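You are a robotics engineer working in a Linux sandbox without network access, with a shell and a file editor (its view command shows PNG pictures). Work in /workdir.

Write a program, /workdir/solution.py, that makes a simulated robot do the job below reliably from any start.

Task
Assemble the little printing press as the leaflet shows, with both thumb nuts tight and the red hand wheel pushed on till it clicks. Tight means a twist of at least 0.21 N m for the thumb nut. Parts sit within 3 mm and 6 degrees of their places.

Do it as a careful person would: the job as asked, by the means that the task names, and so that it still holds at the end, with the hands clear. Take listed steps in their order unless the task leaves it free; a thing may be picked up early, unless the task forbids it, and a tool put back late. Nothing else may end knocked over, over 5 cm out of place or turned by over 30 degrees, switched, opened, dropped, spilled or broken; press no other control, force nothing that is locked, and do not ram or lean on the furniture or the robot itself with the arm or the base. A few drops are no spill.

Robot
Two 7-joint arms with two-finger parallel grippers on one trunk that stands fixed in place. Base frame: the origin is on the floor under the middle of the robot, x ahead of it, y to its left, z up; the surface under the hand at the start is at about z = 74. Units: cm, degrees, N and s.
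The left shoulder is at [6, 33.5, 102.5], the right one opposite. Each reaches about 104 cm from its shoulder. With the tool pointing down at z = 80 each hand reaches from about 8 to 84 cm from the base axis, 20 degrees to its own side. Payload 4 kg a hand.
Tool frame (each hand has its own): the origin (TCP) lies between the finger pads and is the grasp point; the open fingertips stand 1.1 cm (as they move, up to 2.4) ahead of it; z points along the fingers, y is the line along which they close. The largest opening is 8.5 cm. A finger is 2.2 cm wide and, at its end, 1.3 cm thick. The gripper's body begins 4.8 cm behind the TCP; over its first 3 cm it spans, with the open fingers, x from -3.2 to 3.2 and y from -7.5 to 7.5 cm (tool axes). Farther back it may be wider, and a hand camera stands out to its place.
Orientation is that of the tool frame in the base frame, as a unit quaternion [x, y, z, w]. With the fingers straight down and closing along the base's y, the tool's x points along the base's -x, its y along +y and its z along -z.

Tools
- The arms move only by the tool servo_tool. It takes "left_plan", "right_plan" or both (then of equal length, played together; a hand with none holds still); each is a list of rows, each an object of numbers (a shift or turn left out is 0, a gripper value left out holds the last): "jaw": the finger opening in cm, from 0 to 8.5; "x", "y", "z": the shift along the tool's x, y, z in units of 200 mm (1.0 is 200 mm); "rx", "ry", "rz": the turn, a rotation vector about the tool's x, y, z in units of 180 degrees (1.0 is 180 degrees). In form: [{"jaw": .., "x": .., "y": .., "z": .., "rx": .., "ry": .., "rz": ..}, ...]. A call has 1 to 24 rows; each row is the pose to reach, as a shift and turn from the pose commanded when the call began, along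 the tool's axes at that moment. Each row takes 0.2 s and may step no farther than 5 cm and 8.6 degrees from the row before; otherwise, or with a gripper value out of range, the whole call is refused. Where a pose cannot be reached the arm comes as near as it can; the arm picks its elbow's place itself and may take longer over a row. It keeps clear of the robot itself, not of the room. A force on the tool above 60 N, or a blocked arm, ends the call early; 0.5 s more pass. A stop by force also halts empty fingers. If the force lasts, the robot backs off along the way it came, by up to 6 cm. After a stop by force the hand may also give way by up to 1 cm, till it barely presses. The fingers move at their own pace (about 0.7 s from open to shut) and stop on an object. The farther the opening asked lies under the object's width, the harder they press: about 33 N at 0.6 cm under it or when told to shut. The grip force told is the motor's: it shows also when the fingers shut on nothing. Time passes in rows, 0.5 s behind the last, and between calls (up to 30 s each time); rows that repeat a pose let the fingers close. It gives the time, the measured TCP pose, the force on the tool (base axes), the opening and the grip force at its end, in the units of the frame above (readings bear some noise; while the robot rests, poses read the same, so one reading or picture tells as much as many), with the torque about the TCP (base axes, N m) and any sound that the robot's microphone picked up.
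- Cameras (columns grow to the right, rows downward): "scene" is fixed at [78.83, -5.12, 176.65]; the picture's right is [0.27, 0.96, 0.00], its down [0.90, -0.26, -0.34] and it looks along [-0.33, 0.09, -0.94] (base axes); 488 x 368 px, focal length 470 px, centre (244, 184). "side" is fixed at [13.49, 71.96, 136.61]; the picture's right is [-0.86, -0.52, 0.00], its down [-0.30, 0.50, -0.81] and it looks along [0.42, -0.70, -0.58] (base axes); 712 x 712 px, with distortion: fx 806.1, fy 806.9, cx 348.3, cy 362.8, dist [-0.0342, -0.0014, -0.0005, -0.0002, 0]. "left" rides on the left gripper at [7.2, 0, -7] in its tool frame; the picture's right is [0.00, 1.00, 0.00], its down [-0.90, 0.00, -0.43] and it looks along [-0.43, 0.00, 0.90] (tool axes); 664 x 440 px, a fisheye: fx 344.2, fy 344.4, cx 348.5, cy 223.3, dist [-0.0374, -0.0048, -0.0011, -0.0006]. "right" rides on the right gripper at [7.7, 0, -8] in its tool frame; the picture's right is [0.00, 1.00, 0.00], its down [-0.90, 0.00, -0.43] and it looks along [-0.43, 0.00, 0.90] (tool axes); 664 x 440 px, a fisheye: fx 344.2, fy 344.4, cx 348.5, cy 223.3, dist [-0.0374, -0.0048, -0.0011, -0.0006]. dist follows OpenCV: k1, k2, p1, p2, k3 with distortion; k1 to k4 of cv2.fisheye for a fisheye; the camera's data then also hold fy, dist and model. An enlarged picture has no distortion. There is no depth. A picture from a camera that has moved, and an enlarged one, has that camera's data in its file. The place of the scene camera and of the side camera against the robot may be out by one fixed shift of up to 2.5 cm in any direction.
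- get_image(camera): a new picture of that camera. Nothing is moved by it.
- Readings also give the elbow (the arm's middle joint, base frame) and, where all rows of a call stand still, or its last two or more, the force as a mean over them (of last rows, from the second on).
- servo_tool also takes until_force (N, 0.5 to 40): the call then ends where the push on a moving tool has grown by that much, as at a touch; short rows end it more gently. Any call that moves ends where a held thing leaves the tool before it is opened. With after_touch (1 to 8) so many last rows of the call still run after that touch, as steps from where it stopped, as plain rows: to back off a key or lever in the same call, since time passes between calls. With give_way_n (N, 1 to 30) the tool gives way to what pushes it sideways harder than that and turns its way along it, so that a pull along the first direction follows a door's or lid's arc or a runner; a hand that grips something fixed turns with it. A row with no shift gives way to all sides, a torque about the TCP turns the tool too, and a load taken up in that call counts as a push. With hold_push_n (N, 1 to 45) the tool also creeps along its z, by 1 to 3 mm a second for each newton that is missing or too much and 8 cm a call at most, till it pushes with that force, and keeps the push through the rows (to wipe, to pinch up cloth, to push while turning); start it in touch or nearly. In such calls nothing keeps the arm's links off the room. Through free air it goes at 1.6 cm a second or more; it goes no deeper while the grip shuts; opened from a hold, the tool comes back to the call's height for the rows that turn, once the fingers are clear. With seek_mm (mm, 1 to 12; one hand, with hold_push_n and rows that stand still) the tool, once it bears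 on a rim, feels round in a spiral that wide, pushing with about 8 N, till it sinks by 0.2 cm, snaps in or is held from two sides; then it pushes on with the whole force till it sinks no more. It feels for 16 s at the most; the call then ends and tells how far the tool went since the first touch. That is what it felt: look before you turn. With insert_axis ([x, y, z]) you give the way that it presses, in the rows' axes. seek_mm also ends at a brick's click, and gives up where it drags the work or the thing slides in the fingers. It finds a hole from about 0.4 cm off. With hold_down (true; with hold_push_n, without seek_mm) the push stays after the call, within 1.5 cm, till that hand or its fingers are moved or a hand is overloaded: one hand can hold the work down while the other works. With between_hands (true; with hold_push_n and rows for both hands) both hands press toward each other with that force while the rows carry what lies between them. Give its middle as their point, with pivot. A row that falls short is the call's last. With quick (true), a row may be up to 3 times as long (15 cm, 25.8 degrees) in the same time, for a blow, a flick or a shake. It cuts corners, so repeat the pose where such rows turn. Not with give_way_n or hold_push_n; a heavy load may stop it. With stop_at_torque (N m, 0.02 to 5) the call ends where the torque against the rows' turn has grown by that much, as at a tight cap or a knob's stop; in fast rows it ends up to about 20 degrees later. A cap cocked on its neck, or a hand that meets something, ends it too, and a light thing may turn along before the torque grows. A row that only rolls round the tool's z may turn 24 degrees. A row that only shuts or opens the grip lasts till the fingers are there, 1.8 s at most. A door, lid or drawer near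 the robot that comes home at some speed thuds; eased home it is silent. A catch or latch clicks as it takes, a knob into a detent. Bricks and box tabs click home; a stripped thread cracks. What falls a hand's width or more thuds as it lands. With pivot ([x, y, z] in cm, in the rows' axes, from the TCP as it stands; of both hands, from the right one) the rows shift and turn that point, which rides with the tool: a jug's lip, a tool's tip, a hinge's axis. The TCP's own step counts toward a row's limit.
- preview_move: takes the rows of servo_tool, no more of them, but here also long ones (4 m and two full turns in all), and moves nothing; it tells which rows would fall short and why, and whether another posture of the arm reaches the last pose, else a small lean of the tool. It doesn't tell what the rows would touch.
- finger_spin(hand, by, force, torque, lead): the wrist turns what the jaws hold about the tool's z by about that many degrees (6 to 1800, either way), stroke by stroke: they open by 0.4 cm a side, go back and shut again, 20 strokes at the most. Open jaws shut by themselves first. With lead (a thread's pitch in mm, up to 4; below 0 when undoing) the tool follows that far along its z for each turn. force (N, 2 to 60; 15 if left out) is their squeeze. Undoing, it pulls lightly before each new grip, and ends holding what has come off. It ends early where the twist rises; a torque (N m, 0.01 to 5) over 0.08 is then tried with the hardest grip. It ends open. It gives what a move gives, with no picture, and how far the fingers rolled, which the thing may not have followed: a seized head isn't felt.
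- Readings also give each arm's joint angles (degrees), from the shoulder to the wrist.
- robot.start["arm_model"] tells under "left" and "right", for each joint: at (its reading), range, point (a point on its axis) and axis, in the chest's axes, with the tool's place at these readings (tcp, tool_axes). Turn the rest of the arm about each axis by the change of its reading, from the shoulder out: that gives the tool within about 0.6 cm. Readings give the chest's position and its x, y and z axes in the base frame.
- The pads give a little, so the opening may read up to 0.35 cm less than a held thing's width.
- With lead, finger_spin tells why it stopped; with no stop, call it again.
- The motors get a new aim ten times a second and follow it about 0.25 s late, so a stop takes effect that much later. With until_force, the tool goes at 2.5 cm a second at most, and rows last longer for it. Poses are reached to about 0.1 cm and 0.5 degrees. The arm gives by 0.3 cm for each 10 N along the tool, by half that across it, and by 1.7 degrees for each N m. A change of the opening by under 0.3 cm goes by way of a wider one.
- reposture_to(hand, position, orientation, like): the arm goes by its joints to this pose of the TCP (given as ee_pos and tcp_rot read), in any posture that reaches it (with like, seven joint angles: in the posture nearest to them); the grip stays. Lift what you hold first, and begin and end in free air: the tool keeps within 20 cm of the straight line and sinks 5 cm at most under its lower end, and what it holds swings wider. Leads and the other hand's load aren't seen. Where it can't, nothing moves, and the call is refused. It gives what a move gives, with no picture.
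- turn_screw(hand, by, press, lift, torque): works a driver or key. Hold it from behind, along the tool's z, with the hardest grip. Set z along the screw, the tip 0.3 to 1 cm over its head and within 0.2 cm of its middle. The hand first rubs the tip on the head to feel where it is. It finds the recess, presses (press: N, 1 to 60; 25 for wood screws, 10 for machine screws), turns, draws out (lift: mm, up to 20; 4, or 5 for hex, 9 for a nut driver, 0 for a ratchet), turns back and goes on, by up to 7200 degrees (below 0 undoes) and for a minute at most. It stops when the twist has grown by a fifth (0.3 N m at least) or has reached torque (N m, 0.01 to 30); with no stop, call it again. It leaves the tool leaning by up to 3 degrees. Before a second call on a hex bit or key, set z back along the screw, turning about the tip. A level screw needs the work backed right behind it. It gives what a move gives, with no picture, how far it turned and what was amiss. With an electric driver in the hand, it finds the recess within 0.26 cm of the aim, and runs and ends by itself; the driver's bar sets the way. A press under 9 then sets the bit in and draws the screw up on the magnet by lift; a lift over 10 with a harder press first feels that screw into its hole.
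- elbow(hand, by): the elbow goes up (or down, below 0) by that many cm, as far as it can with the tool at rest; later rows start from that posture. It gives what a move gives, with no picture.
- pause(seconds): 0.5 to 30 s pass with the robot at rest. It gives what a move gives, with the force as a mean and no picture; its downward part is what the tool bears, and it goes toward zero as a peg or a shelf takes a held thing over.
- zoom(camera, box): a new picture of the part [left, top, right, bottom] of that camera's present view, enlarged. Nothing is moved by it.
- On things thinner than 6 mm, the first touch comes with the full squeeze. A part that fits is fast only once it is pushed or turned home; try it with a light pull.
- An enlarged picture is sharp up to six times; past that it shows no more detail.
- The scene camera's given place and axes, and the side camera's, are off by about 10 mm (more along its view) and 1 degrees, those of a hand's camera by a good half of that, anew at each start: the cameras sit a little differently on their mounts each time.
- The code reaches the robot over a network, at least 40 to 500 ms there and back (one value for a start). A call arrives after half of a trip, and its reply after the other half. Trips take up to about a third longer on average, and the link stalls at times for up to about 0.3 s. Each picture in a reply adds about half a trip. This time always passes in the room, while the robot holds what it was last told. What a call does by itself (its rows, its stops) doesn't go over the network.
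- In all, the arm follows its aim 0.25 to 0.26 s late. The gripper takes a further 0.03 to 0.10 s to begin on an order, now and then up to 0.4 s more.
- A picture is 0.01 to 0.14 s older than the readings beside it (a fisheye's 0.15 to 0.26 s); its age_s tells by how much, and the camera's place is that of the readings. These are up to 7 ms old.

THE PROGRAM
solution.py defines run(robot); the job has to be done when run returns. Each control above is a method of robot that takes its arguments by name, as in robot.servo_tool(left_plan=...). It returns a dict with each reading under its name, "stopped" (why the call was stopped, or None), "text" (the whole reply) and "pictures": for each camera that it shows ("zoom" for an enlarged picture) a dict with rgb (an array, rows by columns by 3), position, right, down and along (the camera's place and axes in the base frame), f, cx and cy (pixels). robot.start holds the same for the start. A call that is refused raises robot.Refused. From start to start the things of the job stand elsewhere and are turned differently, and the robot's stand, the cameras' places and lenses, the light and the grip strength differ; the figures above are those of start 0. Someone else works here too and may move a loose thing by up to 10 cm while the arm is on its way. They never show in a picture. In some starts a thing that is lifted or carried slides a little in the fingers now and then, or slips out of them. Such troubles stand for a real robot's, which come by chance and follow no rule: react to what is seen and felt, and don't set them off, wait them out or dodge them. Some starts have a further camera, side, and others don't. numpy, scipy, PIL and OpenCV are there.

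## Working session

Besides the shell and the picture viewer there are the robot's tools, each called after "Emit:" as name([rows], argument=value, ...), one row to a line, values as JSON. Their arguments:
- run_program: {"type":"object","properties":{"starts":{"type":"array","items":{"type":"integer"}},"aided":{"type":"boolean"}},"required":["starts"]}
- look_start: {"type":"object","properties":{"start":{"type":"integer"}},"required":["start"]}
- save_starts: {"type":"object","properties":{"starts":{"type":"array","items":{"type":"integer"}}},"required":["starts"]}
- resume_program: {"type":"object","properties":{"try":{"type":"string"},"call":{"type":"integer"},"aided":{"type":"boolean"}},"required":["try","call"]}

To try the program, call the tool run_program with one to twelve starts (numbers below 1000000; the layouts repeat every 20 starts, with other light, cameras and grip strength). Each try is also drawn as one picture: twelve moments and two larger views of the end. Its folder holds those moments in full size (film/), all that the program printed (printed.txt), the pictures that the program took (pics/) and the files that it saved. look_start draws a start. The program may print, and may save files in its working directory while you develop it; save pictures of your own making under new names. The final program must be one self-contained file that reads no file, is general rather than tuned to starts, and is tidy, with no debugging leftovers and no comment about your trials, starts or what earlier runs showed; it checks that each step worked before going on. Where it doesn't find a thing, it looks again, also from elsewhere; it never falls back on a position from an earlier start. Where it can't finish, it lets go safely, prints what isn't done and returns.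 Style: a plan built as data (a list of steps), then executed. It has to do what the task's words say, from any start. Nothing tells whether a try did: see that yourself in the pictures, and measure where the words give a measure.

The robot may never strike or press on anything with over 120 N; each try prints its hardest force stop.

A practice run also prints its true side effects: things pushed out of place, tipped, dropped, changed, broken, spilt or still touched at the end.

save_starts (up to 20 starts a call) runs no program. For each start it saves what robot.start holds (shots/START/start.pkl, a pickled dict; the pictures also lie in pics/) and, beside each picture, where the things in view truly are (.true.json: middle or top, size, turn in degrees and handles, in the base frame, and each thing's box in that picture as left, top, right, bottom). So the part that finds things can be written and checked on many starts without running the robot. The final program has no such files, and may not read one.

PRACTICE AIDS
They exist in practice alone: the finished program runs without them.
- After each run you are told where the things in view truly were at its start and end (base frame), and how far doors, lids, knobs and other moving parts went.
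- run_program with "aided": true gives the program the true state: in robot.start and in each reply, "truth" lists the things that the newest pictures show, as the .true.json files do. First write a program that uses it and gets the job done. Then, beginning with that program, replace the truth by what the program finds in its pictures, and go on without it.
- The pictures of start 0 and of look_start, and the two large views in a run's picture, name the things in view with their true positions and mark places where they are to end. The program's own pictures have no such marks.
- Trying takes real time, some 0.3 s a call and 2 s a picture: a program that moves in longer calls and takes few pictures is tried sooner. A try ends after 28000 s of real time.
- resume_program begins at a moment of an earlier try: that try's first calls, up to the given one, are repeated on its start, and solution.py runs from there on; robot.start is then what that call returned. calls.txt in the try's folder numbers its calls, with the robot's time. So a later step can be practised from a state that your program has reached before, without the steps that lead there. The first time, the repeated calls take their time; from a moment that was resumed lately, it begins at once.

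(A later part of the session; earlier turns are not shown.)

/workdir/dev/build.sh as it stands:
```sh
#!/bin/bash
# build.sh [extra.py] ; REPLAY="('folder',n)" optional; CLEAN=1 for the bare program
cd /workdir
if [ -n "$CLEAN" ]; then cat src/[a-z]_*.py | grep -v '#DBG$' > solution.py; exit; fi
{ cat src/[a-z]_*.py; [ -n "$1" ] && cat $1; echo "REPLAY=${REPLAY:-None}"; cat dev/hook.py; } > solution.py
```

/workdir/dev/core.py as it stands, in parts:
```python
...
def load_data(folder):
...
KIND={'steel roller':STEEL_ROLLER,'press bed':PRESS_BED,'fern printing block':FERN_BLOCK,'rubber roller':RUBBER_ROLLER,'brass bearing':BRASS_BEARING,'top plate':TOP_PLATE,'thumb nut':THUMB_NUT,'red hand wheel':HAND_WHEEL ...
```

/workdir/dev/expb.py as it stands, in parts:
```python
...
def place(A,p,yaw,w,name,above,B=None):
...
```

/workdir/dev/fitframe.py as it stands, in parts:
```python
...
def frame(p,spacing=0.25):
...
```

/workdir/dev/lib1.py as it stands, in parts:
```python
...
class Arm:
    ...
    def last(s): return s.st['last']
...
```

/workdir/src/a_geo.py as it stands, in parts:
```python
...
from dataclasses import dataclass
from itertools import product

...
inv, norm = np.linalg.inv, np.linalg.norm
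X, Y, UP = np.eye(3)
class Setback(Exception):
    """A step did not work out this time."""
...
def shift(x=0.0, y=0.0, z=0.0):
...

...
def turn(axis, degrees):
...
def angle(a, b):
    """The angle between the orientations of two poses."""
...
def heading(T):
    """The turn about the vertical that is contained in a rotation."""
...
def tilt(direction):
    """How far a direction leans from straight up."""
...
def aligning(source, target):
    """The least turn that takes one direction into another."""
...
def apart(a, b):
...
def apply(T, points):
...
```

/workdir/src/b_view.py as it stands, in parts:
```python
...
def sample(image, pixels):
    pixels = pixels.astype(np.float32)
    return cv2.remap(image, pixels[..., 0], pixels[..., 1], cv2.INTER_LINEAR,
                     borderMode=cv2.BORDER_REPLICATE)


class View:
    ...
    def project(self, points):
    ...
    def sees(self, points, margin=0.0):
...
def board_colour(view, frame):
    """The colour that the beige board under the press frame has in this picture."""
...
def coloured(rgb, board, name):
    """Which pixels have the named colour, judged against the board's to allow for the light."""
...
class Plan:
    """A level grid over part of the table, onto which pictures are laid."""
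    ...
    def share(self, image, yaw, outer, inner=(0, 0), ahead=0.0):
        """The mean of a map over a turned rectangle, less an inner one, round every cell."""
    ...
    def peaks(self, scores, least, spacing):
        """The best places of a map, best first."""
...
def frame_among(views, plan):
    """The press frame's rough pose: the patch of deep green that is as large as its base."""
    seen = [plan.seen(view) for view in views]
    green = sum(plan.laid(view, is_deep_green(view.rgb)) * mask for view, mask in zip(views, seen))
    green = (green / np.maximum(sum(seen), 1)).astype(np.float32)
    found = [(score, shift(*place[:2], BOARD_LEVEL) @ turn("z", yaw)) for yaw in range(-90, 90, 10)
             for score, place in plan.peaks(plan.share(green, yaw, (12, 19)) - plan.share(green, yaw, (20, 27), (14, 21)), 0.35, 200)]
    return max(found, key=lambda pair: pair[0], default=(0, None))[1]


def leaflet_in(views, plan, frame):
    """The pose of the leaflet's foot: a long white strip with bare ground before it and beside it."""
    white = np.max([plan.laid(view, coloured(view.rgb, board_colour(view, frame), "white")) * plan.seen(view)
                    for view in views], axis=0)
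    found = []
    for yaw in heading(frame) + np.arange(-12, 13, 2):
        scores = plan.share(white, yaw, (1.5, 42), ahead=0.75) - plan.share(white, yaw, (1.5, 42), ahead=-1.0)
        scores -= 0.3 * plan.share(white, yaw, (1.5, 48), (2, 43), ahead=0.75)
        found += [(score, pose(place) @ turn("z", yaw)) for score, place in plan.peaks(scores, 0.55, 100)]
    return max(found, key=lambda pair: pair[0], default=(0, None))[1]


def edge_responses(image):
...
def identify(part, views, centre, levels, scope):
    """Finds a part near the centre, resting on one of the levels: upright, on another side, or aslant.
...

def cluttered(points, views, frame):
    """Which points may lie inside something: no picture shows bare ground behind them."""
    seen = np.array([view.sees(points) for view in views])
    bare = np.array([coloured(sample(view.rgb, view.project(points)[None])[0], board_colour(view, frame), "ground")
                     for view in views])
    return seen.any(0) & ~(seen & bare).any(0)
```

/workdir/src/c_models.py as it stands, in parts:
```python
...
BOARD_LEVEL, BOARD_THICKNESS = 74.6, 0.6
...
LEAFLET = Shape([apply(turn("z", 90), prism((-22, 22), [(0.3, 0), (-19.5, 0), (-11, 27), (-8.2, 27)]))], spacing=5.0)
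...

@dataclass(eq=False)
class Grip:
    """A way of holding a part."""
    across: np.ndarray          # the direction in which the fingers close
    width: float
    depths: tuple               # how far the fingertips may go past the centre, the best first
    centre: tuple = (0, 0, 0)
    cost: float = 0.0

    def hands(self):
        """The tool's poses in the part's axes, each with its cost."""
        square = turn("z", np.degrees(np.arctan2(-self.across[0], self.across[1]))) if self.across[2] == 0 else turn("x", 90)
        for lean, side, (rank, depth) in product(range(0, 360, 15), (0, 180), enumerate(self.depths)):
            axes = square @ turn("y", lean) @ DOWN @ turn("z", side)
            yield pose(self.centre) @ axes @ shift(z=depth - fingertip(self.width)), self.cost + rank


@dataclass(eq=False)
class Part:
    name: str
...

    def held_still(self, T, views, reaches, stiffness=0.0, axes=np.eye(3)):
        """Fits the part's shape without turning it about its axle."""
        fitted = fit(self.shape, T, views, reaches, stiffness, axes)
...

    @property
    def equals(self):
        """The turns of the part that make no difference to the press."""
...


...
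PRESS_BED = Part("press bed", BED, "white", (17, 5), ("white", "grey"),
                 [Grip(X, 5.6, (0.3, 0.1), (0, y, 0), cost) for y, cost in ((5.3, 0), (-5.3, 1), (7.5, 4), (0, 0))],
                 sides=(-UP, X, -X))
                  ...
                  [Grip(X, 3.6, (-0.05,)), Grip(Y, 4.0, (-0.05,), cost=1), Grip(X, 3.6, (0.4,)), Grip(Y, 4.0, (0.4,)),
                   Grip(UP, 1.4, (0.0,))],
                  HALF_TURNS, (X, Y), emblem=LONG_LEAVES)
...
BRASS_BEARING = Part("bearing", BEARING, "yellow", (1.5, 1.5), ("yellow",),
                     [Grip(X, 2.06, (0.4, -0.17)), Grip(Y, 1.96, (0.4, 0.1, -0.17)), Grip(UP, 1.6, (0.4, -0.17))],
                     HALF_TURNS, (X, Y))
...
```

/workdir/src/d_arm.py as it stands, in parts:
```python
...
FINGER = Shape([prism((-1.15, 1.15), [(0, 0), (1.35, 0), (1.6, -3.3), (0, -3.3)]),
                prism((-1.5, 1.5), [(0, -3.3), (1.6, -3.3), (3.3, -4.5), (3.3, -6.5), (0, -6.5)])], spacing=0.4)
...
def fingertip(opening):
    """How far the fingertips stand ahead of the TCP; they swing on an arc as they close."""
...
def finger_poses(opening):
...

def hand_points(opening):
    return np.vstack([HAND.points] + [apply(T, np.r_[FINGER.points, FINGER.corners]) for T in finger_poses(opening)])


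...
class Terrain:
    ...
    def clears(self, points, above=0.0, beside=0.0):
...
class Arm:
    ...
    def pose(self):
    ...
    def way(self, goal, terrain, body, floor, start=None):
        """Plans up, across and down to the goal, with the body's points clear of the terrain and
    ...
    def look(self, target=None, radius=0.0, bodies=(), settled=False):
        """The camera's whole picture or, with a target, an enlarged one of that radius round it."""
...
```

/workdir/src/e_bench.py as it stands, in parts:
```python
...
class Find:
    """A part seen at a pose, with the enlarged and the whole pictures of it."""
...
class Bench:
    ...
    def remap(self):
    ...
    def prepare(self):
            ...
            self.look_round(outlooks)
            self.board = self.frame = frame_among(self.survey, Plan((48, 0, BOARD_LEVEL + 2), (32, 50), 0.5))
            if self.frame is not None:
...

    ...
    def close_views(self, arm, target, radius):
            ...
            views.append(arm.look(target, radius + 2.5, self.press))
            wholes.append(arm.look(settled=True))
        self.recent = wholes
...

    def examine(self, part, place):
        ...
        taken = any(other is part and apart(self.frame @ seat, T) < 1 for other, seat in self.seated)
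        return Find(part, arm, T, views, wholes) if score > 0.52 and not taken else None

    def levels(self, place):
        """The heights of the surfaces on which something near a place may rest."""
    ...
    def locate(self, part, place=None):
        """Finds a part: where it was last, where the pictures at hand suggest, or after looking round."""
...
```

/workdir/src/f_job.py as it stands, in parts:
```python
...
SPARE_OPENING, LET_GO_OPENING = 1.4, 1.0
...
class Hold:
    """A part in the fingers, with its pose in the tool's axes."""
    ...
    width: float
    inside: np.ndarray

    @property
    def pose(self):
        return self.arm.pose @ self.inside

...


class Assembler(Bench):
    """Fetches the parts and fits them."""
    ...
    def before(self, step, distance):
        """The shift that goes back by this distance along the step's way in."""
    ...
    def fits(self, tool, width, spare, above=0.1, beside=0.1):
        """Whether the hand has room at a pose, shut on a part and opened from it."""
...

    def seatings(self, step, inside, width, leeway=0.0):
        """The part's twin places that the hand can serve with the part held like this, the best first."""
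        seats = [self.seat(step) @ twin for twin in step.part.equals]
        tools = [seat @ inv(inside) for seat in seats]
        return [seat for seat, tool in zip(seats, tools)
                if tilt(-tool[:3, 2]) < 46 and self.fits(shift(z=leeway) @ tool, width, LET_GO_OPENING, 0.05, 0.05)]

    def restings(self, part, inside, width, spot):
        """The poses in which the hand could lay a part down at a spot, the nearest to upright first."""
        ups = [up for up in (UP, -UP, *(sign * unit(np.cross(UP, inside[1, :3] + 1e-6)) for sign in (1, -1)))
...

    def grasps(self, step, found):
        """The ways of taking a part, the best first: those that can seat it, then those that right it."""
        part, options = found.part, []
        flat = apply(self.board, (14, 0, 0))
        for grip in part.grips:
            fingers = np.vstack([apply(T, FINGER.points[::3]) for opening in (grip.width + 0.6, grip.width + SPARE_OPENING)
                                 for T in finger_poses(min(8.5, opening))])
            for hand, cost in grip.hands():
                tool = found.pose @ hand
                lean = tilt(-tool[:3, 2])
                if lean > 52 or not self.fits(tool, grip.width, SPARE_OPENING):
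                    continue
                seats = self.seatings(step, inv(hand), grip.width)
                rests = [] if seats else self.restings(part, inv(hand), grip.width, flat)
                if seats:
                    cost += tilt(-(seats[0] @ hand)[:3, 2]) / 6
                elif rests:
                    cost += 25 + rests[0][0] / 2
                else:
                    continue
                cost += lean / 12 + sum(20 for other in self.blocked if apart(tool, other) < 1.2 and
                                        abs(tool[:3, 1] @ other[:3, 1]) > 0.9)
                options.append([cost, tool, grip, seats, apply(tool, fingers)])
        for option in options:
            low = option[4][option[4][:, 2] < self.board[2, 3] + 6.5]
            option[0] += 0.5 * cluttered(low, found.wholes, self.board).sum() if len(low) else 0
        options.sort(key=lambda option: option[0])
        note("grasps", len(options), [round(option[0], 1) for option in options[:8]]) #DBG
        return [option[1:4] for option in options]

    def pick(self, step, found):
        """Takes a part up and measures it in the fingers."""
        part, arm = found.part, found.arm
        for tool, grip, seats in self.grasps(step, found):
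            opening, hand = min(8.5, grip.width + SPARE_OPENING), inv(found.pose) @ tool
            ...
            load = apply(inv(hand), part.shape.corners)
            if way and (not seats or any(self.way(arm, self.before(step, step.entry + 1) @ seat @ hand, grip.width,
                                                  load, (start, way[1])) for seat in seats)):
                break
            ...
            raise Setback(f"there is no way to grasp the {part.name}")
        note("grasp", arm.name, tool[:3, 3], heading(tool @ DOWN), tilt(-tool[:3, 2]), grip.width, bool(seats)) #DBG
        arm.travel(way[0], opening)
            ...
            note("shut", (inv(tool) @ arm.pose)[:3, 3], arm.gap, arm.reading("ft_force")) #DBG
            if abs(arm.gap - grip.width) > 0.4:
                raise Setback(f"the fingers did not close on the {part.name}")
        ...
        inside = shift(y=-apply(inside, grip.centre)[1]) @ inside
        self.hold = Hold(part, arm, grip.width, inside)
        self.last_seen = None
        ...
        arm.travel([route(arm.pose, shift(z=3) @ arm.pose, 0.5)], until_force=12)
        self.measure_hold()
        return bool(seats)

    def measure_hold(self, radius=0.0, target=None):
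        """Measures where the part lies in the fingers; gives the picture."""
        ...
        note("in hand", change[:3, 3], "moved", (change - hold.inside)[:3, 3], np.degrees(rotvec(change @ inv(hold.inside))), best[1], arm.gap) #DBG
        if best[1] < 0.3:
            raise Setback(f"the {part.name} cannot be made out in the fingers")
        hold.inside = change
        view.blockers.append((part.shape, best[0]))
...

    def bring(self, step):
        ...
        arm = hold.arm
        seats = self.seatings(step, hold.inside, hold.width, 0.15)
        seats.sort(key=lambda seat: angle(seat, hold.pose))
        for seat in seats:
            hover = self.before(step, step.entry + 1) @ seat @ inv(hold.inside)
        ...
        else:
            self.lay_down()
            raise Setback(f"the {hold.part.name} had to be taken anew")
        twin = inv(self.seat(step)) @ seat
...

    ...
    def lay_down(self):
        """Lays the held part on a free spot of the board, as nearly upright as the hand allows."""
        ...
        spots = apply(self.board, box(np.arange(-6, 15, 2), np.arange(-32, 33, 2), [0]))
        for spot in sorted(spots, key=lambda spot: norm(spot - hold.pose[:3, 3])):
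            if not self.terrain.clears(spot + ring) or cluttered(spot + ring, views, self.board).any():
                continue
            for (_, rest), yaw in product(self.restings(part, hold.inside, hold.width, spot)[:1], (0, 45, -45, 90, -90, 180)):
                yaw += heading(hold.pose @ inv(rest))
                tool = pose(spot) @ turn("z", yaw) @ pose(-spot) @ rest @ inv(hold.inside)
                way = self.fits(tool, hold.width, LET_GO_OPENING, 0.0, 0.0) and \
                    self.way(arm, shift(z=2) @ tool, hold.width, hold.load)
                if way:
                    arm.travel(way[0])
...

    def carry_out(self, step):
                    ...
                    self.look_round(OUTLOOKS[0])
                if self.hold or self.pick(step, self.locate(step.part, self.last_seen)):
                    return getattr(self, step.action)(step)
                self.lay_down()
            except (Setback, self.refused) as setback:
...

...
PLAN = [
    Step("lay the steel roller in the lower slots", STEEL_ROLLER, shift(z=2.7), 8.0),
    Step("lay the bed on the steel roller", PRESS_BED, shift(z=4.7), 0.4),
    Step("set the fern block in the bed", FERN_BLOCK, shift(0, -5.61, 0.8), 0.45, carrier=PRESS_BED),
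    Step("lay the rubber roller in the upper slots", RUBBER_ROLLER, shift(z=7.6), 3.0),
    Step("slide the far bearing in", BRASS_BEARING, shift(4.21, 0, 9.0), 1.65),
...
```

```bash
cd /workdir; cat > dev/ed.py <<'EOF'
def sub(fn, old, new, count=1):
    fn='/workdir/src/'+fn if not fn.startswith('/') else fn
    s=open(fn).read(); assert old in s, (fn, old[:60]); open(fn,'w').write(s.replace(old,new,count))
def between(fn, a, b, new):
    fn='/workdir/src/'+fn
    s=open(fn).read(); i=s.index(a); j=s.index(b,i+1) if b else len(s); open(fn,'w').write(s[:i]+new+s[j:])
EOF
python3 - <<'EOF'
exec(open('/workdir/dev/ed.py').read())
between('b_view.py','    found = [(score, shift(*place[:2], BOARD_LEVEL)','def leaflet_in','''    found = []
    for yaw in range(-90, 90, 3):
        scores = plan.share(green, yaw, (12, 19)) - plan.share(green, yaw, (16, 23), (12, 19))
        found += [(score, shift(*place[:2], BOARD_LEVEL) @ turn("z", yaw)) for score, place in plan.peaks(scores, 0.35, 200)]
    return max(found, key=lambda pair: pair[0], default=(0, None))[1]


''')
sub('b_view.py','view.sees(points) for view in views])\n    bare','view.sees(points, 0.15) for view in views])\n    bare')
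sub('e_bench.py','Plan((48, 0, BOARD_LEVEL + 2), (32, 50), 0.5)','Plan((48, 0, BOARD_LEVEL + 0.7), (32, 50), 0.4)')
sub('e_bench.py','wholes.append(arm.look(settled=True))','wholes.append(arm.look(bodies=self.press + [(LEAFLET, self.leaflet)], settled=True))')
sub('e_bench.py','''        return Find(part, arm, T, views, wholes) if score > 0.52 and not taken else None
''','''        if score < 0.52 or taken:
            return None
        for view in wholes:
            view.blockers.append((part.shape, T))
        return Find(part, arm, T, views, wholes)
''')
sub('c_models.py','[Grip(X, 5.6, (0.3, 0.1), (0, y, 0), cost) for y, cost in ((5.3, 0), (-5.3, 1), (7.5, 4), (0, 0))]','[Grip(X, 5.6, (0.3, 0.05), (0, y, 0), cost) for y, cost in ((5.8, 0), (-5.8, 1), (7.4, 4), (-7.4, 6), (0, 0))]')
sub('a_geo.py','from itertools import product','from functools import lru_cache\nfrom itertools import product')
sub('d_arm.py','def hand_points(opening):','@lru_cache(maxsize=None)\ndef hand_points(opening):')
between('f_job.py','    def seatings(','    def restings(','''    def seatings(self, step, inside, width, leeway=0.0):
        """The part's twin places that the hand can serve with the part held like this."""
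        for twin in step.part.equals:
            seat = self.seat(step) @ twin
            tool = seat @ inv(inside)
            if tilt(-tool[:3, 2]) < 46 and self.fits(shift(z=leeway) @ tool, width, LET_GO_OPENING, 0.05, 0.05):
                yield seat

''')
between('f_job.py','    def grasps(','    def pick(','''    def grasps(self, step, found):
        """The ways of taking a part, the best first: those that can seat it, then those that right it."""
        part, options, spans = found.part, [], []
        for grip in part.grips:
            fingers = np.vstack([apply(T, FINGER.points[::3]) for spare in (0.6, SPARE_OPENING)
                                 for T in finger_poses(min(8.5, grip.width + spare))])
            for hand, cost in grip.hands():
                tool = found.pose @ hand
                lean = tilt(-tool[:3, 2])
                if lean > 52 or not self.fits(tool, grip.width, SPARE_OPENING):
                    continue
                seat = next(self.seatings(step, inv(hand), grip.width), None)
                if seat is not None:
                    cost += tilt(-(seat @ hand)[:3, 2]) / 6
                else:
                    rests = self.restings(part, inv(hand), grip.width, apply(self.board, (0, 29, 0)))
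                    cost += 25 + rests[0][0] / 2 if rests else np.inf
                cost += lean / 12 + sum(20 for other in self.blocked if apart(tool, other) < 1.2 and
                                        abs(tool[:3, 1] @ other[:3, 1]) > 0.9)
                options.append((cost, tool, grip, seat is not None))
                spans.append(apply(tool, fingers))
        if not options:
            return []
        points = np.vstack(spans)
        crowded = cluttered(points, found.wholes, self.board) & (points[:, 2] < self.board[2, 3] + 6.5)
        costs = [option[0] for option in options] + 0.5 * crowded.reshape(len(options), -1).sum(1)
        note("grasps", len(options), np.sort(costs)[:8], crowded.reshape(len(options), -1).sum(1)[np.argsort(costs)[:8]]) #DBG
        return [options[k][1:] for k in np.argsort(costs) if np.isfinite(costs[k])]

''')
sub('f_job.py','for tool, grip, seats in self.grasps(step, found):','for tool, grip, final in self.grasps(step, found):')
sub('f_job.py','''            if way and (not seats or any(self.way(arm, self.before(step, step.entry + 1) @ seat @ hand, grip.width,
                                                  load, (start, way[1])) for seat in seats)):''','''            hovers = (self.before(step, step.entry + 1) @ seat @ hand for seat in self.seatings(step, inv(hand), grip.width))
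            if way and (not final or any(self.way(arm, hover, grip.width, load, (start, way[1])) for hover in hovers)):''')
sub('f_job.py','grip.width, bool(seats))','grip.width, final)')
sub('f_job.py','return bool(seats)','return final')
sub('f_job.py','''        seats = self.seatings(step, hold.inside, hold.width, 0.15)
        seats.sort(key=lambda seat: angle(seat, hold.pose))
        for seat in seats:''','''        for seat in sorted(self.seatings(step, hold.inside, hold.width, 0.15), key=lambda seat: angle(seat, hold.pose)):''')
sub('b_view.py','''    pixels = pixels.astype(np.float32)
    return cv2.remap(image, pixels[..., 0], pixels[..., 1], cv2.INTER_LINEAR,
                     borderMode=cv2.BORDER_REPLICATE)''','''    pixels = pixels.astype(np.float32)
    return cv2.remap(image, pixels[..., 0], pixels[..., 1], cv2.INTER_LINEAR,
                     borderMode=cv2.BORDER_REPLICATE)''')
between('b_view.py','def cluttered(',None,'''def cluttered(points, views, frame):
    """Which of some sets of points may lie inside something: no picture shows bare ground behind them."""
    seen = np.array([view.sees(points.reshape(-1, 3), 0.15).reshape(points.shape[:2]) for view in views])
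    bare = np.array([coloured(sample(view.rgb, view.project(points)), board_colour(view, frame), "ground")
                     for view in views])
    return seen.any(0) & ~(seen & bare).any(0)
''')
sub('f_job.py','''        points = np.vstack(spans)
        crowded = cluttered(points, found.wholes, self.board) & (points[:, 2] < self.board[2, 3] + 6.5)
        costs = [option[0] for option in options] + 0.5 * crowded.reshape(len(options), -1).sum(1)
        note("grasps", len(options), np.sort(costs)[:8], crowded.reshape(len(options), -1).sum(1)[np.argsort(costs)[:8]]) #DBG''','''        spans = np.array(spans)
        crowded = cluttered(spans, found.wholes, self.board) & (spans[..., 2] < self.board[2, 3] + 6.5)
        costs = [option[0] for option in options] + 0.5 * crowded.sum(1)
        note("grasps", len(options), np.sort(costs)[:8], crowded.sum(1)[np.argsort(costs)[:8]]) #DBG''')
sub('f_job.py','''        for spot in sorted(spots, key=lambda spot: norm(spot - hold.pose[:3, 3])):
            if not self.terrain.clears(spot + ring) or cluttered(spot + ring, views, self.board).any():
                continue
''','''        spots = spots[[self.terrain.clears(spot + ring) for spot in spots]]
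        costs = 300 * cluttered(spots[:, None] + ring, views, self.board).mean(1) + 0.2 * norm(spots - hold.pose[:3, 3], axis=1)
        for spot in spots[np.argsort(costs)[:30]]:
''')
EOF
cat > dev/t_grasp.py <<'EOF'
exec(open('/workdir/dev/core.py').read())
import time
def note(*a):
    global last; last=a
for s in [100,101,102,103,104,105,108,109,112,116]:
    B,d=load_data(f'runs/010_start{s}')
    T=frame_among(d['survey'],Plan((48,0,75.3),(32,50),.4)); print((T[:3,3]-d['frame'][:3,3]).round(1),heading(T))
    A=Assembler.__new__(Assembler); A.__dict__.update(B.__dict__); A.board=A.frame; A.blocked=[]; A.hold=None
    lt=[t for t in d['truth'] if 'leaflet' in t['name']]
    A.leaflet=pose((lt[0]['centre'][0]-9.65,lt[0]['centre'][1],74)) if lt else A.frame@shift(21.4,0,-.6)
    for step in PLAN:
        A.remap()
        c=[c for c in d['close'] if KIND[c['truth']['name']] is step.part][-1 if 'near' in step.words else 0]
        T,sc=identify(step.part,c['views'],c['hint'],A.levels(c['hint']),1.8)
        c['whole'].blockers+=A.press+[(LEAFLET,A.leaflet),(step.part.shape,T)]
        t=time.time(); g=A.grasps(step,Find(step.part,c['views'][0].arm,T,c['views'],[c['whole']]))
        if not g: print('NONE',step.part.name); continue
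        tool,grip,seats=g[0]
        if last[2][0]>1.5: print(s,step.part.name,round(sc,2),round(tilt(T[:3,2])),len(g),(inv(T)@tool)[:3,3].round(2),grip.across.round(1),round(tilt(-tool[:3,2])),seats,round(time.time()-t,1),last[2][:4].round(),last[3][:4])
        A.seated.append((step.part,inv(A.frame)@A.seat(step)))
EOF
python3 dev/t_grasp.py
```

```text
[-0.2 -0.   0. ] -3.0
100 steel roller 0.73 0 68 [0.   0.   1.82] [0. 1. 0.] 0 True 0.8 [12. 12. 13. 13.] [21 21 26 26]
100 press bed 0.88 0 48 [-0.    5.8   1.94] [1. 0. 0.] 0 True 0.7 [3. 3. 5. 5.] [3 3 0 0]
100 fern block 0.73 2 5 [-0.   0.   2.3] [0. 1. 0.] 2 True 0.2 [ 6.  6. 30. 30.] [10 10  5  5]
100 rubber roller 0.82 0 68 [-1.    0.    1.57] [0. 1. 0.] 0 True 1.1 [ 9.  9. 10. 10.] [15 15 17 17]
100 bearing 0.74 2 15 [0.   0.   2.58] [1. 0. 0.] 2 True 0.3 [ 6. 10. 29. 29.] [10 11  8  8]
100 bearing 0.74 1 20 [-0.   -0.    2.58] [1. 0. 0.] 1 True 0.3 [ 6. 12. 12. 30.] [10 14 14 10]
100 thumb nut 0.85 3 40 [-0.    0.    2.36] [-0.5  0.9  0. ] 3 True 0.6 [10. 10. 11. 11.] [18 18 21 21]
100 hand wheel 0.77 0 28 [-0.9   0.    1.19] [0. 1. 0.] 0 True 0.5 [4. 4. 4. 4.] [7 7 6 6]
[-0.1 -0.   0. ] -3.0
101 steel roller 0.7 0 68 [-0.    0.    1.57] [0. 1. 0.] 0 True 0.8 [12. 12. 12. 12.] [23 23 22 22]
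101 fern block 0.82 1 21 [ 0.   -0.    2.35] [1. 0. 0.] 1 True 0.3 [7. 7. 7. 7.] [13 13 11 11]
101 rubber roller 0.83 0 68 [-0.    0.    1.57] [0. 1. 0.] 0 True 0.8 [15. 15. 15. 15.] [29 29 27 27]
101 bearing 0.63 1 48 [ 0.   -0.    2.58] [1. 0. 0.] 1 True 0.6 [2. 2. 5. 5.] [2 2 0 0]
101 top plate 0.9 0 40 [ 1.5  -0.    1.69] [0. 1. 0.] 0 True 0.6 [8. 8. 9. 9.] [13 13 13 13]
101 thumb nut 0.79 2 82 [-0.   -0.    2.11] [0. 1. 0.] 2 True 1.0 [2. 3. 4. 4.] [4 4 7 7]
101 thumb nut 0.83 1 91 [0.   0.   2.11] [0. 1. 0.] 1 True 1.1 [2. 2. 2. 3.] [4 4 4 4]
101 hand wheel 0.79 0 28 [-0.9   0.    1.19] [0. 1. 0.] 0 True 0.5 [2. 2. 3. 3.] [3 3 4 4]
[-0.2  0.   0. ] -3.0
102 steel roller 0.74 0 68 [0.   0.   1.82] [0. 1. 0.] 0 True 0.8 [10. 10. 10. 10.] [17 17 20 20]
102 press bed 0.81 0 31 [0.   5.8  1.94] [1. 0. 0.] 0 True 0.4 [11. 11. 11. 12.] [19 19 18 14]
102 fern block 0.74 3 5 [-0.   0.   2.3] [0. 1. 0.] 3 True 0.2 [ 5. 29. 32. 32.] [ 7  8 10 10]
102 rubber roller 0.79 0 68 [-0.    0.    1.57] [0. 1. 0.] 0 True 0.9 [14. 14. 14. 14.] [27 27 26 26]
102 bearing 0.76 1 11 [-1.83 -0.    1.83] [0. 1. 0.] 46 False 0.3 [36. 37. 37. 38.] [11 14 14 18]
102 bearing 0.62 1 41 [0.   0.   2.58] [1. 0. 0.] 1 True 0.6 [3. 3. 9. 9.] [4 4 8 8]
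102 hand wheel 0.85 0 28 [-0.9   0.    1.19] [0. 1. 0.] 0 True 0.4 [5. 5. 5. 5.] [10  8 10  8]
[ 0.   0.2 -0. ] -3.0
103 steel roller 0.72 0 68 [0.   0.   1.57] [0. 1. 0.] 0 True 0.7 [12. 12. 12. 12.] [23 23 22 22]
103 press bed 0.79 1 40 [0.   5.8  1.94] [1. 0. 0.] 1 True 0.5 [3. 3. 8. 8.] [3 3 6 6]
103 fern block 0.8 1 18 [ 0.  -0.   2.3] [0. 1. 0.] 1 True 0.2 [6. 6. 7. 7.] [ 9  9 13 13]
103 rubber roller 0.72 0 68 [0.   0.   1.57] [0. 1. 0.] 0 True 0.9 [13. 13. 13. 13.] [25 25 23 23]
103 bearing 0.72 2 10 [0.   0.   2.58] [1. 0. 0.] 2 True 0.2 [ 9. 32. 32. 32.] [16 13  9  9]
103 bearing 0.73 0 11 [-1.16  0.    2.01] [0. 1. 0.] 30 False 0.3 [30. 32. 32. 32.] [ 4  6  6 11]
103 thumb nut 0.82 3 104 [0.   0.   2.11] [-0.5 -0.9  0. ] 3 True 1.2 [2. 2. 3. 3.] [3 3 5 5]
103 thumb nut 0.79 2 117 [0.   0.   2.11] [-0.9  0.5  0. ] 2 True 1.4 [10. 10. 13. 13.] [20 20 24 24]
103 hand wheel 0.69 0 28 [-0.9   0.    1.19] [0. 1. 0.] 0 True 0.4 [2. 2. 3. 3.] [4 4 4 4]
[-0.2 -0.1 -0.1] -3.0
104 steel roller 0.73 0 68 [0.   0.   1.82] [0. 1. 0.] 0 True 0.6 [12. 12. 13. 13.] [21 21 25 25]
104 press bed 0.82 1 27 [ 0.   -5.8   1.94] [1. 0. 0.] 1 True 0.4 [3. 3. 7. 7.] [1 1 3 3]
104 fern block 0.8 2 9 [0.   0.   2.35] [1. 0. 0.] 2 True 0.1 [ 6. 24. 24. 31.] [11 45 45  9]
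104 rubber roller 0.83 0 68 [0.   0.   1.57] [0. 1. 0.] 0 True 0.8 [13. 13. 14. 14.] [26 26 25 25]
104 bearing 0.69 1 11 [-0.   -0.    2.32] [0. 1. 0.] 1 False 0.3 [30. 30. 31. 34.] [ 8 10  7 14]
104 top plate 0.86 0 46 [0.   0.   1.69] [0. 1. 0.] 0 True 0.7 [9. 9. 9. 9.] [18 18 15 15]
104 thumb nut 0.75 0 60 [ 0.   -0.    2.36] [-0.9  0.5  0. ] 0 True 0.8 [7. 8. 8. 8.] [12  6 16  9]
104 thumb nut 0.74 1 124 [-0.    0.    2.11] [-0.9  0.5  0. ] 1 True 1.4 [4. 4. 4. 4.] [7 7 7 7]
104 hand wheel 0.81 0 28 [-0.9  -0.    1.19] [0. 1. 0.] 0 True 0.3 [2. 2. 3. 3.] [3 3 3 3]
[-0.2  0.  -0. ] -3.0
105 steel roller 0.73 0 68 [0.   0.   1.57] [0. 1. 0.] 0 True 0.8 [13. 13. 13. 13.] [26 24 26 24]
105 press bed 0.86 0 47 [0.   5.8  1.94] [1. 0. 0.] 0 True 0.6 [3. 3. 5. 5.] [3 3 0 0]
105 fern block 0.72 4 4 [ 0.  -0.   2.3] [0. 1. 0.] 4 True 0.1 [ 6. 34. 34. 35.] [ 9 14 14 16]
105 rubber roller 0.79 0 68 [-0.    0.    1.57] [0. 1. 0.] 0 True 0.7 [12. 12. 13. 13.] [24 24 23 23]
105 bearing 0.71 2 41 [ 0.   -0.    2.58] [1. 0. 0.] 2 True 0.5 [3. 3. 5. 5.] [3 3 0 0]
105 bearing 0.73 0 46 [0.   0.   2.58] [1. 0. 0.] 0 True 0.6 [7. 7. 9. 9.] [11 11  9  9]
105 top plate 0.9 1 32 [0.   0.   1.69] [0. 1. 0.] 1 True 0.4 [16. 16. 16. 16.] [32 30 32 30]
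105 thumb nut 0.81 2 33 [-0.42  0.24  2.05] [-0.5 -0.9  0. ] 16 True 0.4 [ 9. 10. 10. 10.] [10  2  2 10]
105 hand wheel 0.86 0 28 [-0.9   0.    1.19] [0. 1. 0.] 0 True 0.3 [4. 4. 5. 5.] [7 7 8 8]
[-0.2 -0.2 -0.1] -3.0
108 steel roller 0.7 0 68 [0.   0.   1.57] [0. 1. 0.] 0 True 0.6 [13. 13. 14. 14.] [26 26 26 26]
108 press bed 0.79 0 10 [0.   5.8  1.94] [1. 0. 0.] 0 True 0.2 [ 6.  6. 11. 11.] [10 10 17 17]
108 fern block 0.77 2 4 [ 0.   -0.    2.35] [1. 0. 0.] 2 True 0.1 [ 2.  2. 28. 28.] [4 4 4 4]
108 rubber roller 0.71 0 68 [ 0.   -0.    1.57] [0. 1. 0.] 0 True 0.8 [14. 14. 14. 14.] [27 27 26 26]
108 bearing 0.75 1 30 [0.   0.   2.58] [1. 0. 0.] 1 True 0.5 [6. 6. 8. 8.] [9 9 7 7]
108 bearing 0.74 40 19 [-1.16  0.    2.01] [0. 1. 0.] 10 False 0.3 [28. 28. 30. 30.] [3 3 5 5]
108 top plate 0.88 0 30 [-0.    0.    1.69] [0. 1. 0.] 0 True 0.3 [8. 8. 9. 9.] [15 15 16 16]
108 thumb nut 0.85 37 8 [ 0.92 -0.53  2.08] [-0.5 -0.9  0. ] 8 True 0.3 [20. 20. 30. 30.] [26 26 49 49]
[-0.  -0.2 -0. ] -3.0
109 steel roller 0.74 0 68 [0.   0.   1.82] [0. 1. 0.] 0 True 0.5 [12. 12. 13. 13.] [22 22 26 26]
109 press bed 0.83 0 28 [0.   5.8  1.94] [1. 0. 0.] 0 True 0.2 [3. 3. 7. 7.] [4 4 3 3]
109 rubber roller 0.76 0 68 [-0.    0.    1.57] [0. 1. 0.] 0 True 0.7 [14. 14. 14. 14.] [27 27 26 26]
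NONE bearing
109 bearing 0.76 1 33 [0.   0.   2.58] [1. 0. 0.] 1 True 0.4 [ 5.  9.  9. 26.] [7 9 9 2]
109 top plate 0.89 0 39 [-3.   -0.    1.69] [0. 1. 0.] 0 True 0.4 [8. 8. 9. 9.] [10 10 10 10]
109 hand wheel 0.86 0 28 [-0.9   0.    1.19] [0. 1. 0.] 0 True 0.4 [5. 5. 6. 6.] [10 10  9  9]
[ 0.  -0.2 -0. ] -3.0
112 steel roller 0.73 0 68 [0.   0.   1.82] [0. 1. 0.] 0 True 0.9 [10. 10. 11. 11.] [18 18 21 21]
112 press bed 0.82 0 40 [0.   5.8  1.94] [1. 0. 0.] 0 True 0.5 [5. 5. 7. 7.] [7 7 4 4]
112 fern block 0.79 1 21 [ 0.   -0.    2.35] [1. 0. 0.] 1 True 0.2 [ 6.  6. 14. 14.] [11 11 26 26]
112 rubber roller 0.72 0 68 [0.   0.   1.57] [0. 1. 0.] 0 True 0.8 [15. 15. 16. 16.] [29 29 29 29]
112 bearing 0.77 1 11 [0.   0.67 2.5 ] [1. 0. 0.] 15 True 0.2 [ 9. 11. 33. 37.] [ 9 20 15 17]
112 bearing 0.69 1 32 [0.   0.   2.58] [1. 0. 0.] 1 True 0.5 [ 4.  4. 11. 11.] [ 6  6 12 12]
112 thumb nut 0.81 41 16 [-0.    0.    2.36] [0. 1. 0.] 41 True 0.4 [5. 5. 5. 5.] [1 1 1 1]
112 hand wheel 0.73 0 28 [-0.9   0.    1.19] [0. 1. 0.] 0 True 0.5 [5. 5. 6. 6.] [10 10  9  9]
[-0.  -0.2 -0. ] -3.0
116 steel roller 0.72 0 68 [ 0.   -0.    1.82] [0. 1. 0.] 0 True 0.9 [12. 12. 14. 14.] [22 22 27 27]
116 press bed 0.76 0 40 [-0.    5.8   1.94] [1. 0. 0.] 0 True 0.4 [10. 10. 12. 12.] [17 17 13 13]
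116 rubber roller 0.82 0 68 [0.   0.   1.57] [0. 1. 0.] 0 True 0.9 [12. 12. 13. 13.] [23 23 23 23]
116 bearing 0.66 1 28 [0.   0.   2.58] [1. 0. 0.] 1 True 0.5 [10. 10. 13. 13.] [17 17 17 17]
116 top plate 0.93 0 20 [-3.    0.    1.69] [0. 1. 0.] 0 True 0.4 [ 9.  9. 11. 11.] [12 12 13 13]
116 thumb nut 0.84 26 28 [ 0.92 -0.53  2.08] [-0.5 -0.9  0. ] 5 True 0.5 [ 9.  9. 13. 13.] [ 6  6 12 12]
116 hand wheel 0.83 0 28 [-0.9   0.    1.19] [0. 1. 0.] 0 True 0.4 [3. 3. 3. 3.] [5 3 5 3]
```

```bash
cd /workdir; python3 - <<'EOF'
exec(open('/workdir/dev/ed.py').read())
between('c_models.py','    cost: float = 0.0','@dataclass(eq=False)\nclass Part','''    cost: float = 0.0
    up: tuple = (0, 0, 1)       # the side from which the hand comes, unless it leans
    slack: float = 0.4          # how much the opening may differ from the width

    def hands(self):
        """The tool's poses in the part's axes, each with its cost."""
        square = pose(self.centre, np.c_[np.cross(self.up, self.across), self.across, np.negative(self.up)])
        for lean, side, (rank, depth) in product(range(0, 360, 15), (0, 180), enumerate(self.depths)):
            yield square @ turn("y", lean) @ turn("z", side) @ shift(z=depth - fingertip(self.width)), self.cost + rank


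''')
sub('c_models.py','Grip(UP, 1.4, (0.0,))','Grip(UP, 1.4, (0.0,), up=X)')
sub('c_models.py','Grip(UP, 1.6, (0.4, -0.17))','Grip(UP, 1.6, (0.4, -0.17), up=X)')
sub('c_models.py','''    @property
    def equals(self):''','''    def rough_grips(self, T):
        """Level grips across the part as it lies, good only for moving it to a better spot."""
        directions = [apply(turn("z", yaw), X) @ T[:3, :3] for yaw in range(0, 180, 15)]
        widths = [np.ptp(self.shape.corners @ across) for across in directions]
        return [Grip(across, width, (0.4, 0.0, -0.3), cost=8 + 10 * (width - min(widths)), up=T[2, :3], slack=1.0)
                for across, width in zip(directions, widths) if width < min(7.0, min(widths) + 0.5)]

    @property
    def equals(self):''')
between('f_job.py','    def restings(','    def grasps(','''    def restings(self, part, tool, inside, width, spot):
        """How far from upright, and in what pose, the hand could lay a part down at a spot: the best
        of its flat sides, or else just as it is held."""
        ups = {tuple(apply(twin, up).round(6)) for twin in part.twins for up in (UP, *part.sides)}
        options = []
        for up in np.array([*ups, (tool @ inside)[2, :3]]):
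            T = pose(spot - UP * (part.shape.corners @ up).min()) @ aligning(up, UP)
            lean, as_held = tilt(-(T @ inv(inside))[:3, 2]), tuple(up) not in ups
            if as_held or (lean < 52 and self.fits(T @ inv(inside), width, LET_GO_OPENING, 0.03, 0.0)):
                wrong = min(tilt((T @ twin)[:3, 2]) for twin in part.equals)
                options.append((wrong + 8 * as_held + lean / 20, T))
        return min(options, key=lambda option: option[0])

''')
sub('f_job.py','for grip in part.grips:','for grip in part.grips + part.rough_grips(found.pose):')
sub('f_job.py','''                seat = next(self.seatings(step, inv(hand), grip.width), None)
''','''                seat = next(self.seatings(step, inv(hand), grip.width), None) if grip in part.grips else None
''')
sub('f_job.py','''                    rests = self.restings(part, inv(hand), grip.width, apply(self.board, (0, 29, 0)))
                    cost += 25 + rests[0][0] / 2 if rests else np.inf
''','''                    cost += 25 + self.resting(part, tool, inv(hand), grip.width, apply(self.board, (0, 29, 0)))[0] / 2
''')
sub('f_job.py','def restings(','def resting(')
sub('f_job.py','for k in np.argsort(costs) if np.isfinite(costs[k])]','for k in np.argsort(costs)]')
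sub('f_job.py','if abs(arm.gap - grip.width) > 0.4:','if abs(arm.gap - grip.width) > grip.slack:')
sub('f_job.py','''        self.hold = Hold(part, arm, grip.width, inside)''','''        self.hold = Hold(part, arm, grip.width if final else arm.gap, inside, 2 if final else 0)''')
sub('f_job.py','''        self.measure_hold()
        return final
''','''        self.measure_hold()
''')
sub('f_job.py','''    inside: np.ndarray

''','''    inside: np.ndarray
    chances: int                # how many more times seating it may be tried with this hold

''')
sub('f_job.py','''        if best[1] < 0.3:
            raise''','''        if best[1] < 0.3:
            hold.chances = 0
            raise''')
sub('f_job.py','''            self.lay_down()
            raise Setback(f"the {hold.part.name} had to be taken anew")''','''            hold.chances = 0
            raise Setback(f"the {hold.part.name} cannot be seated as it is held")''')
sub('f_job.py','''            for (_, rest), yaw in product(self.restings(part, hold.inside, hold.width, spot)[:1], (0, 45, -45, 90, -90, 180)):
                yaw += heading(hold.pose @ inv(rest))
                tool = pose(spot) @ turn("z", yaw) @ pose(-spot) @ rest @ inv(hold.inside)
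                way = self.fits(tool, hold.width, LET_GO_OPENING, 0.0, 0.0) and \\
                    self.way(arm, shift(z=2) @ tool, hold.width, hold.load)
''','''            rest = self.resting(part, arm.pose, hold.inside, hold.width, spot)[1]
            for yaw in heading(hold.pose @ inv(rest)) + np.array([0, 45, -45, 90, -90, 180]):
                tool = pose(spot) @ turn("z", yaw) @ pose(-spot) @ rest @ inv(hold.inside)
                way = self.fits(shift(z=0.5) @ tool, hold.width, LET_GO_OPENING) and \\
                    self.way(arm, shift(z=2) @ tool, hold.width, hold.load)
''')
sub('f_job.py','''                if self.hold or self.pick(step, self.locate(step.part, self.last_seen)):
                    return getattr(self, step.action)(step)
''','''                if not self.hold:
                    self.pick(step, self.locate(step.part, self.last_seen))
                if self.hold.chances:
                    self.hold.chances -= 1
                    return getattr(self, step.action)(step)
''')
EOF
python3 dev/t_grasp.py | grep -v True; dev/build.sh
```

```text
[-0.2 -0.   0. ] -3.0
[-0.1 -0.   0. ] -3.0
[-0.2  0.   0. ] -3.0
102 bearing 0.76 1 37 [-1.29  0.    2.24] [0. 1. 0.] 31 False 0.6 [37. 37. 37. 38.] [14 14 11 18]
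[ 0.   0.2 -0. ] -3.0
103 bearing 0.73 0 55 [-1.16  0.    2.01] [0. 1. 0.] 30 False 0.8 [31. 32. 32. 32.] [ 4 11  6  6]
[-0.2 -0.1 -0.1] -3.0
104 bearing 0.69 1 69 [-0.   -0.    2.32] [0. 1. 0.] 1 False 1.2 [30. 30. 31. 35.] [ 8 10  7 14]
[-0.2  0.  -0. ] -3.0
[-0.2 -0.2 -0.1] -3.0
108 bearing 0.74 40 64 [-1.16  0.    2.01] [0. 1. 0.] 10 False 0.8 [29. 29. 31. 31.] [3 3 5 5]
[-0.  -0.2 -0. ] -3.0
109 bearing 0.76 34 4 [0.53 0.04 2.66] [-0.  1. -0.] 45 False 0.2 [55. 55. 78. 78.] [31 31 31 31]
[ 0.  -0.2 -0. ] -3.0
[-0.  -0.2 -0. ] -3.0
```

Emit:
run_program(starts=[120,124,127,129], aided=true)

```text
start 120: the program ran to its end; ended at 3574 s after 1266 calls; force stops 0; side effects: none; picture: runs/011_start120/film.png
truly, at the start (base frame, cm): steel roller middle [48.2, 17.0, 76.6], turned -90.0 degrees; rubber roller middle [47.0, -17.0, 76.8], turned -90.0 degrees; press bed middle [57.0, 37.6, 75.1], turned 83.0 degrees; fern printing block middle [40.9, 5.7, 75.3], turned 87.0 degrees; brass bearing middle [62.7, -2.6, 75.4], turned -170.0 degrees; brass bearing middle [66.6, -5.7, 75.4], turned 23.0 degrees; top plate middle [63.7, -26.9, 75.1], turned 0.0 degrees; thumb nut middle [71.4, 29.0, 74.9], turned -129.0 degrees; thumb nut middle [45.0, -39.8, 74.9], turned -16.0 degrees; red hand wheel middle [44.6, -25.0, 77.9], turned -90.0 degrees; hand press frame middle [50.2, 0.0, 80.8], turned -90.0 degrees; beige project board middle [54.2, 0.0, 75.4], turned -90.0 degrees; printing press leaflet middle [81.2, 0.0, 87.3], turned -90.0 degrees
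truly, at the end (base frame, cm): steel roller middle [50.0, 0.0, 77.3], turned -91.0 degrees; rubber roller middle [48.8, 0.0, 82.2], turned -91.0 degrees; press bed middle [50.0, 0.1, 79.3], turned -91.0 degrees; fern printing block middle [49.9, -5.5, 80.1], turned -91.0 degrees; brass bearing middle [54.2, -0.1, 83.6], turned -91.0 degrees; brass bearing middle [45.8, 0.1, 83.6], turned -91.0 degrees; top plate middle [49.9, 0.1, 84.9], turned -91.0 degrees; thumb nut middle [45.8, -1.9, 87.0], turned 157.0 degrees; thumb nut middle [54.2, 2.0, 86.3], turned -48.0 degrees; red hand wheel middle [44.6, -25.0, 77.9], turned -90.0 degrees
slide the near bearing in: the right arm was stopped: stopped in row 15 (right hand): the held thing left the tool; the commanded pose is now the measured one
screw the near thumb nut tight: the thumb nut does not come tight
screw the near thumb nut tight: the left arm was stopped: stopped in row 3 (left hand): the force on the tool changed by as much as was asked; the commanded pose now lies on the row's line, as far along as the tool got
screw the near thumb nut tight: the left arm was stopped: stopped in row 2 (left hand): the held thing left the tool; the commanded pose is now the measured one
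screw the near thumb nut tight: the thumb nut is not to be seen
screw the near thumb nut tight: the thumb nut is not to be seen
screw the near thumb nut tight: the thumb nut is not to be seen
screw the near thumb nut tight: the thumb nut is not to be seen
screw the near thumb nut tight: the thumb nut is not to be seen
Giving up: it did not work in several tries
Not done: screw the near thumb nut tight; push the hand wheel on
calls 1266 real 4025 cpu 1828

start 124: the program ran to its end; ended at 1316 s after 672 calls; force stops 0; side effects: none; picture: runs/011_start124/film.png
truly, at the start (base frame, cm): steel roller middle [38.2, 17.0, 76.6], turned -90.0 degrees; rubber roller middle [37.0, -17.0, 76.8], turned -90.0 degrees; press bed middle [48.5, 35.0, 75.1], turned -104.0 degrees; fern printing block middle [56.0, 13.0, 75.3], turned -179.0 degrees; brass bearing middle [30.5, 4.9, 75.4], turned -147.0 degrees; brass bearing middle [38.1, -34.6, 75.4], turned -171.0 degrees; top plate middle [48.5, -37.8, 75.1], turned -171.0 degrees; thumb nut middle [64.1, 28.9, 74.8], turned -108.0 degrees; thumb nut middle [48.1, -17.7, 75.4], turned 101.0 degrees; red hand wheel middle [34.6, -24.9, 77.9], turned -90.0 degrees; hand press frame middle [40.2, 0.0, 80.8], turned -90.0 degrees; beige project board middle [44.2, 0.0, 75.4], turned -90.0 degrees; printing press leaflet middle [71.7, -0.1, 87.3], turned -89.0 degrees
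truly, at the end (base frame, cm): steel roller middle [40.2, 0.0, 77.3], turned -90.0 degrees; rubber roller middle [39.0, 0.0, 82.2], turned -90.0 degrees; press bed middle [40.3, 0.0, 79.3], turned -90.0 degrees; fern printing block middle [40.3, -5.7, 80.1], turned -90.0 degrees; brass bearing middle [44.4, 0.0, 83.6], turned -90.0 degrees; brass bearing middle [36.1, 0.0, 83.6], turned -90.0 degrees; top plate middle [40.2, 0.1, 84.9], turned -90.0 degrees; thumb nut middle [44.5, 2.0, 87.0], turned -136.0 degrees; thumb nut middle [52.6, 2.0, 75.4], turned 112.0 degrees; red hand wheel middle [34.6, -24.9, 77.9], turned -90.0 degrees
screw the far thumb nut tight: the thumb nut does not come tight
screw the far thumb nut tight: the left arm was stopped: stopped in row 3 (left hand): the force on the tool changed by as much as was asked; the commanded pose now lies on the row's line, as far along as the tool got
screw the far thumb nut tight: the left arm was stopped: stopped in row 1 (left hand): the held thing left the tool; the commanded pose is now the measured one
screw the far thumb nut tight: the thumb nut caught on its way in
screw the far thumb nut tight: the thumb nut caught on its way in
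screw the far thumb nut tight: the thumb nut caught on its way in
screw the far thumb nut tight: the thumb nut caught on its way in
Giving up: it did not work in several tries
Not done: screw the far thumb nut tight; screw the near thumb nut tight; push the hand wheel on
calls 672 real 1388 cpu 324

start 127: the program ran to its end; ended at 1648 s after 783 calls; force stops 0; side effects: none; picture: runs/011_start127/film.png
truly, at the start (base frame, cm): steel roller middle [33.2, 12.0, 76.6], turned -90.0 degrees; rubber roller middle [32.0, -22.0, 76.8], turned -90.0 degrees; press bed middle [49.1, 29.2, 75.1], turned 85.0 degrees; fern printing block middle [25.9, 20.4, 75.3], turned -54.0 degrees; brass bearing middle [28.0, 33.1, 75.4], turned 52.0 degrees; brass bearing middle [28.8, -35.7, 75.4], turned -13.0 degrees; top plate middle [48.0, -18.4, 75.1], turned -100.0 degrees; thumb nut middle [52.8, -2.4, 75.4], turned 137.0 degrees; thumb nut middle [41.9, -35.6, 75.4], turned -63.0 degrees; red hand wheel middle [29.6, -30.0, 77.9], turned -90.0 degrees; hand press frame middle [35.2, -5.0, 80.8], turned -90.0 degrees; beige project board middle [39.2, -5.0, 75.4], turned -90.0 degrees; printing press leaflet middle [66.2, -5.0, 87.3], turned -90.0 degrees
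truly, at the end (base frame, cm): steel roller middle [35.2, -5.1, 77.3], turned -90.0 degrees; rubber roller middle [34.1, -5.0, 82.2], turned -90.0 degrees; press bed middle [35.1, -5.0, 79.3], turned -90.0 degrees; fern printing block middle [35.2, -10.6, 80.1], turned -90.0 degrees; brass bearing middle [39.4, -5.0, 83.6], turned 90.0 degrees; brass bearing middle [31.0, -5.0, 83.6], turned -90.0 degrees; top plate middle [35.1, -5.1, 84.9], turned -90.0 degrees; thumb nut middle [31.0, -7.0, 86.3], turned 111.0 degrees; thumb nut middle [39.4, -3.0, 86.3], turned -98.0 degrees; red hand wheel middle [28.0, -5.0, 82.2], turned -90.0 degrees
slide the near bearing in: the right arm was stopped: stopped in row 5 (right hand): the force on the tool changed by as much as was asked; the commanded pose now lies on the row's line, as far along as the tool got
slide the near bearing in: the right arm was stopped: stopped in row 6 (right hand): the force on the tool changed by as much as was asked; the commanded pose now lies on the row's line, as far along as the tool got
The press is assembled.
calls 783 real 1722 cpu 513

start 129: the program ran to its end; ended at 1292 s after 611 calls; force stops 0; side effects: none; picture: runs/011_start129/film.png
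truly, at the start (base frame, cm): steel roller middle [43.2, 22.0, 76.6], turned -90.0 degrees; rubber roller middle [42.0, -12.0, 76.8], turned -90.0 degrees; press bed middle [60.2, 29.0, 75.1], turned -90.0 degrees; fern printing block middle [37.2, 33.1, 75.3], turned 83.0 degrees; brass bearing middle [66.2, 31.9, 75.0], turned -62.0 degrees; brass bearing middle [56.5, -3.8, 75.4], turned 119.0 degrees; top plate middle [59.8, -21.1, 75.1], turned 150.0 degrees; thumb nut middle [51.1, 41.5, 75.4], turned -128.0 degrees; thumb nut middle [40.7, -32.8, 75.4], turned -104.0 degrees; red hand wheel middle [39.6, -20.0, 77.9], turned -90.0 degrees; hand press frame middle [45.2, 5.0, 80.8], turned -90.0 degrees; beige project board middle [49.2, 5.0, 75.4], turned -90.0 degrees; printing press leaflet middle [76.2, 5.0, 87.3], turned -90.0 degrees
truly, at the end (base frame, cm): steel roller middle [48.7, 5.3, 77.3], turned -101.0 degrees; rubber roller middle [47.6, 5.6, 82.2], turned -101.0 degrees; press bed middle [48.8, 5.2, 79.3], turned -101.0 degrees; fern printing block middle [47.8, -0.3, 80.1], turned -101.0 degrees; brass bearing middle [44.7, 6.1, 83.6], turned -101.0 degrees; brass bearing middle [52.9, 4.6, 83.6], turned 79.0 degrees; top plate middle [48.8, 5.3, 84.9], turned 79.0 degrees; thumb nut middle [53.3, 6.5, 87.0], turned 149.0 degrees; thumb nut middle [59.1, -1.2, 75.4], turned -106.0 degrees; red hand wheel middle [39.6, -20.0, 77.9], turned -90.0 degrees
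screw the far thumb nut tight: the fingers did not close on the thumb nut
screw the far thumb nut tight: the thumb nut does not come tight
screw the far thumb nut tight: the left arm was stopped: stopped in row 3 (left hand): the force on the tool changed by as much as was asked; the commanded pose now lies on the row's line, as far along as the tool got
screw the far thumb nut tight: the left arm was stopped: stopped in row 2 (left hand): the held thing left the tool; the commanded pose is now the measured one
screw the far thumb nut tight: the press frame is not where it was
screw the far thumb nut tight: the press frame is not where it was
screw the far thumb nut tight: the press frame is not where it was
Giving up: it did not work in several tries
Not done: screw the far thumb nut tight; screw the near thumb nut tight; push the hand wheel on
calls 611 real 1320 cpu 413
```

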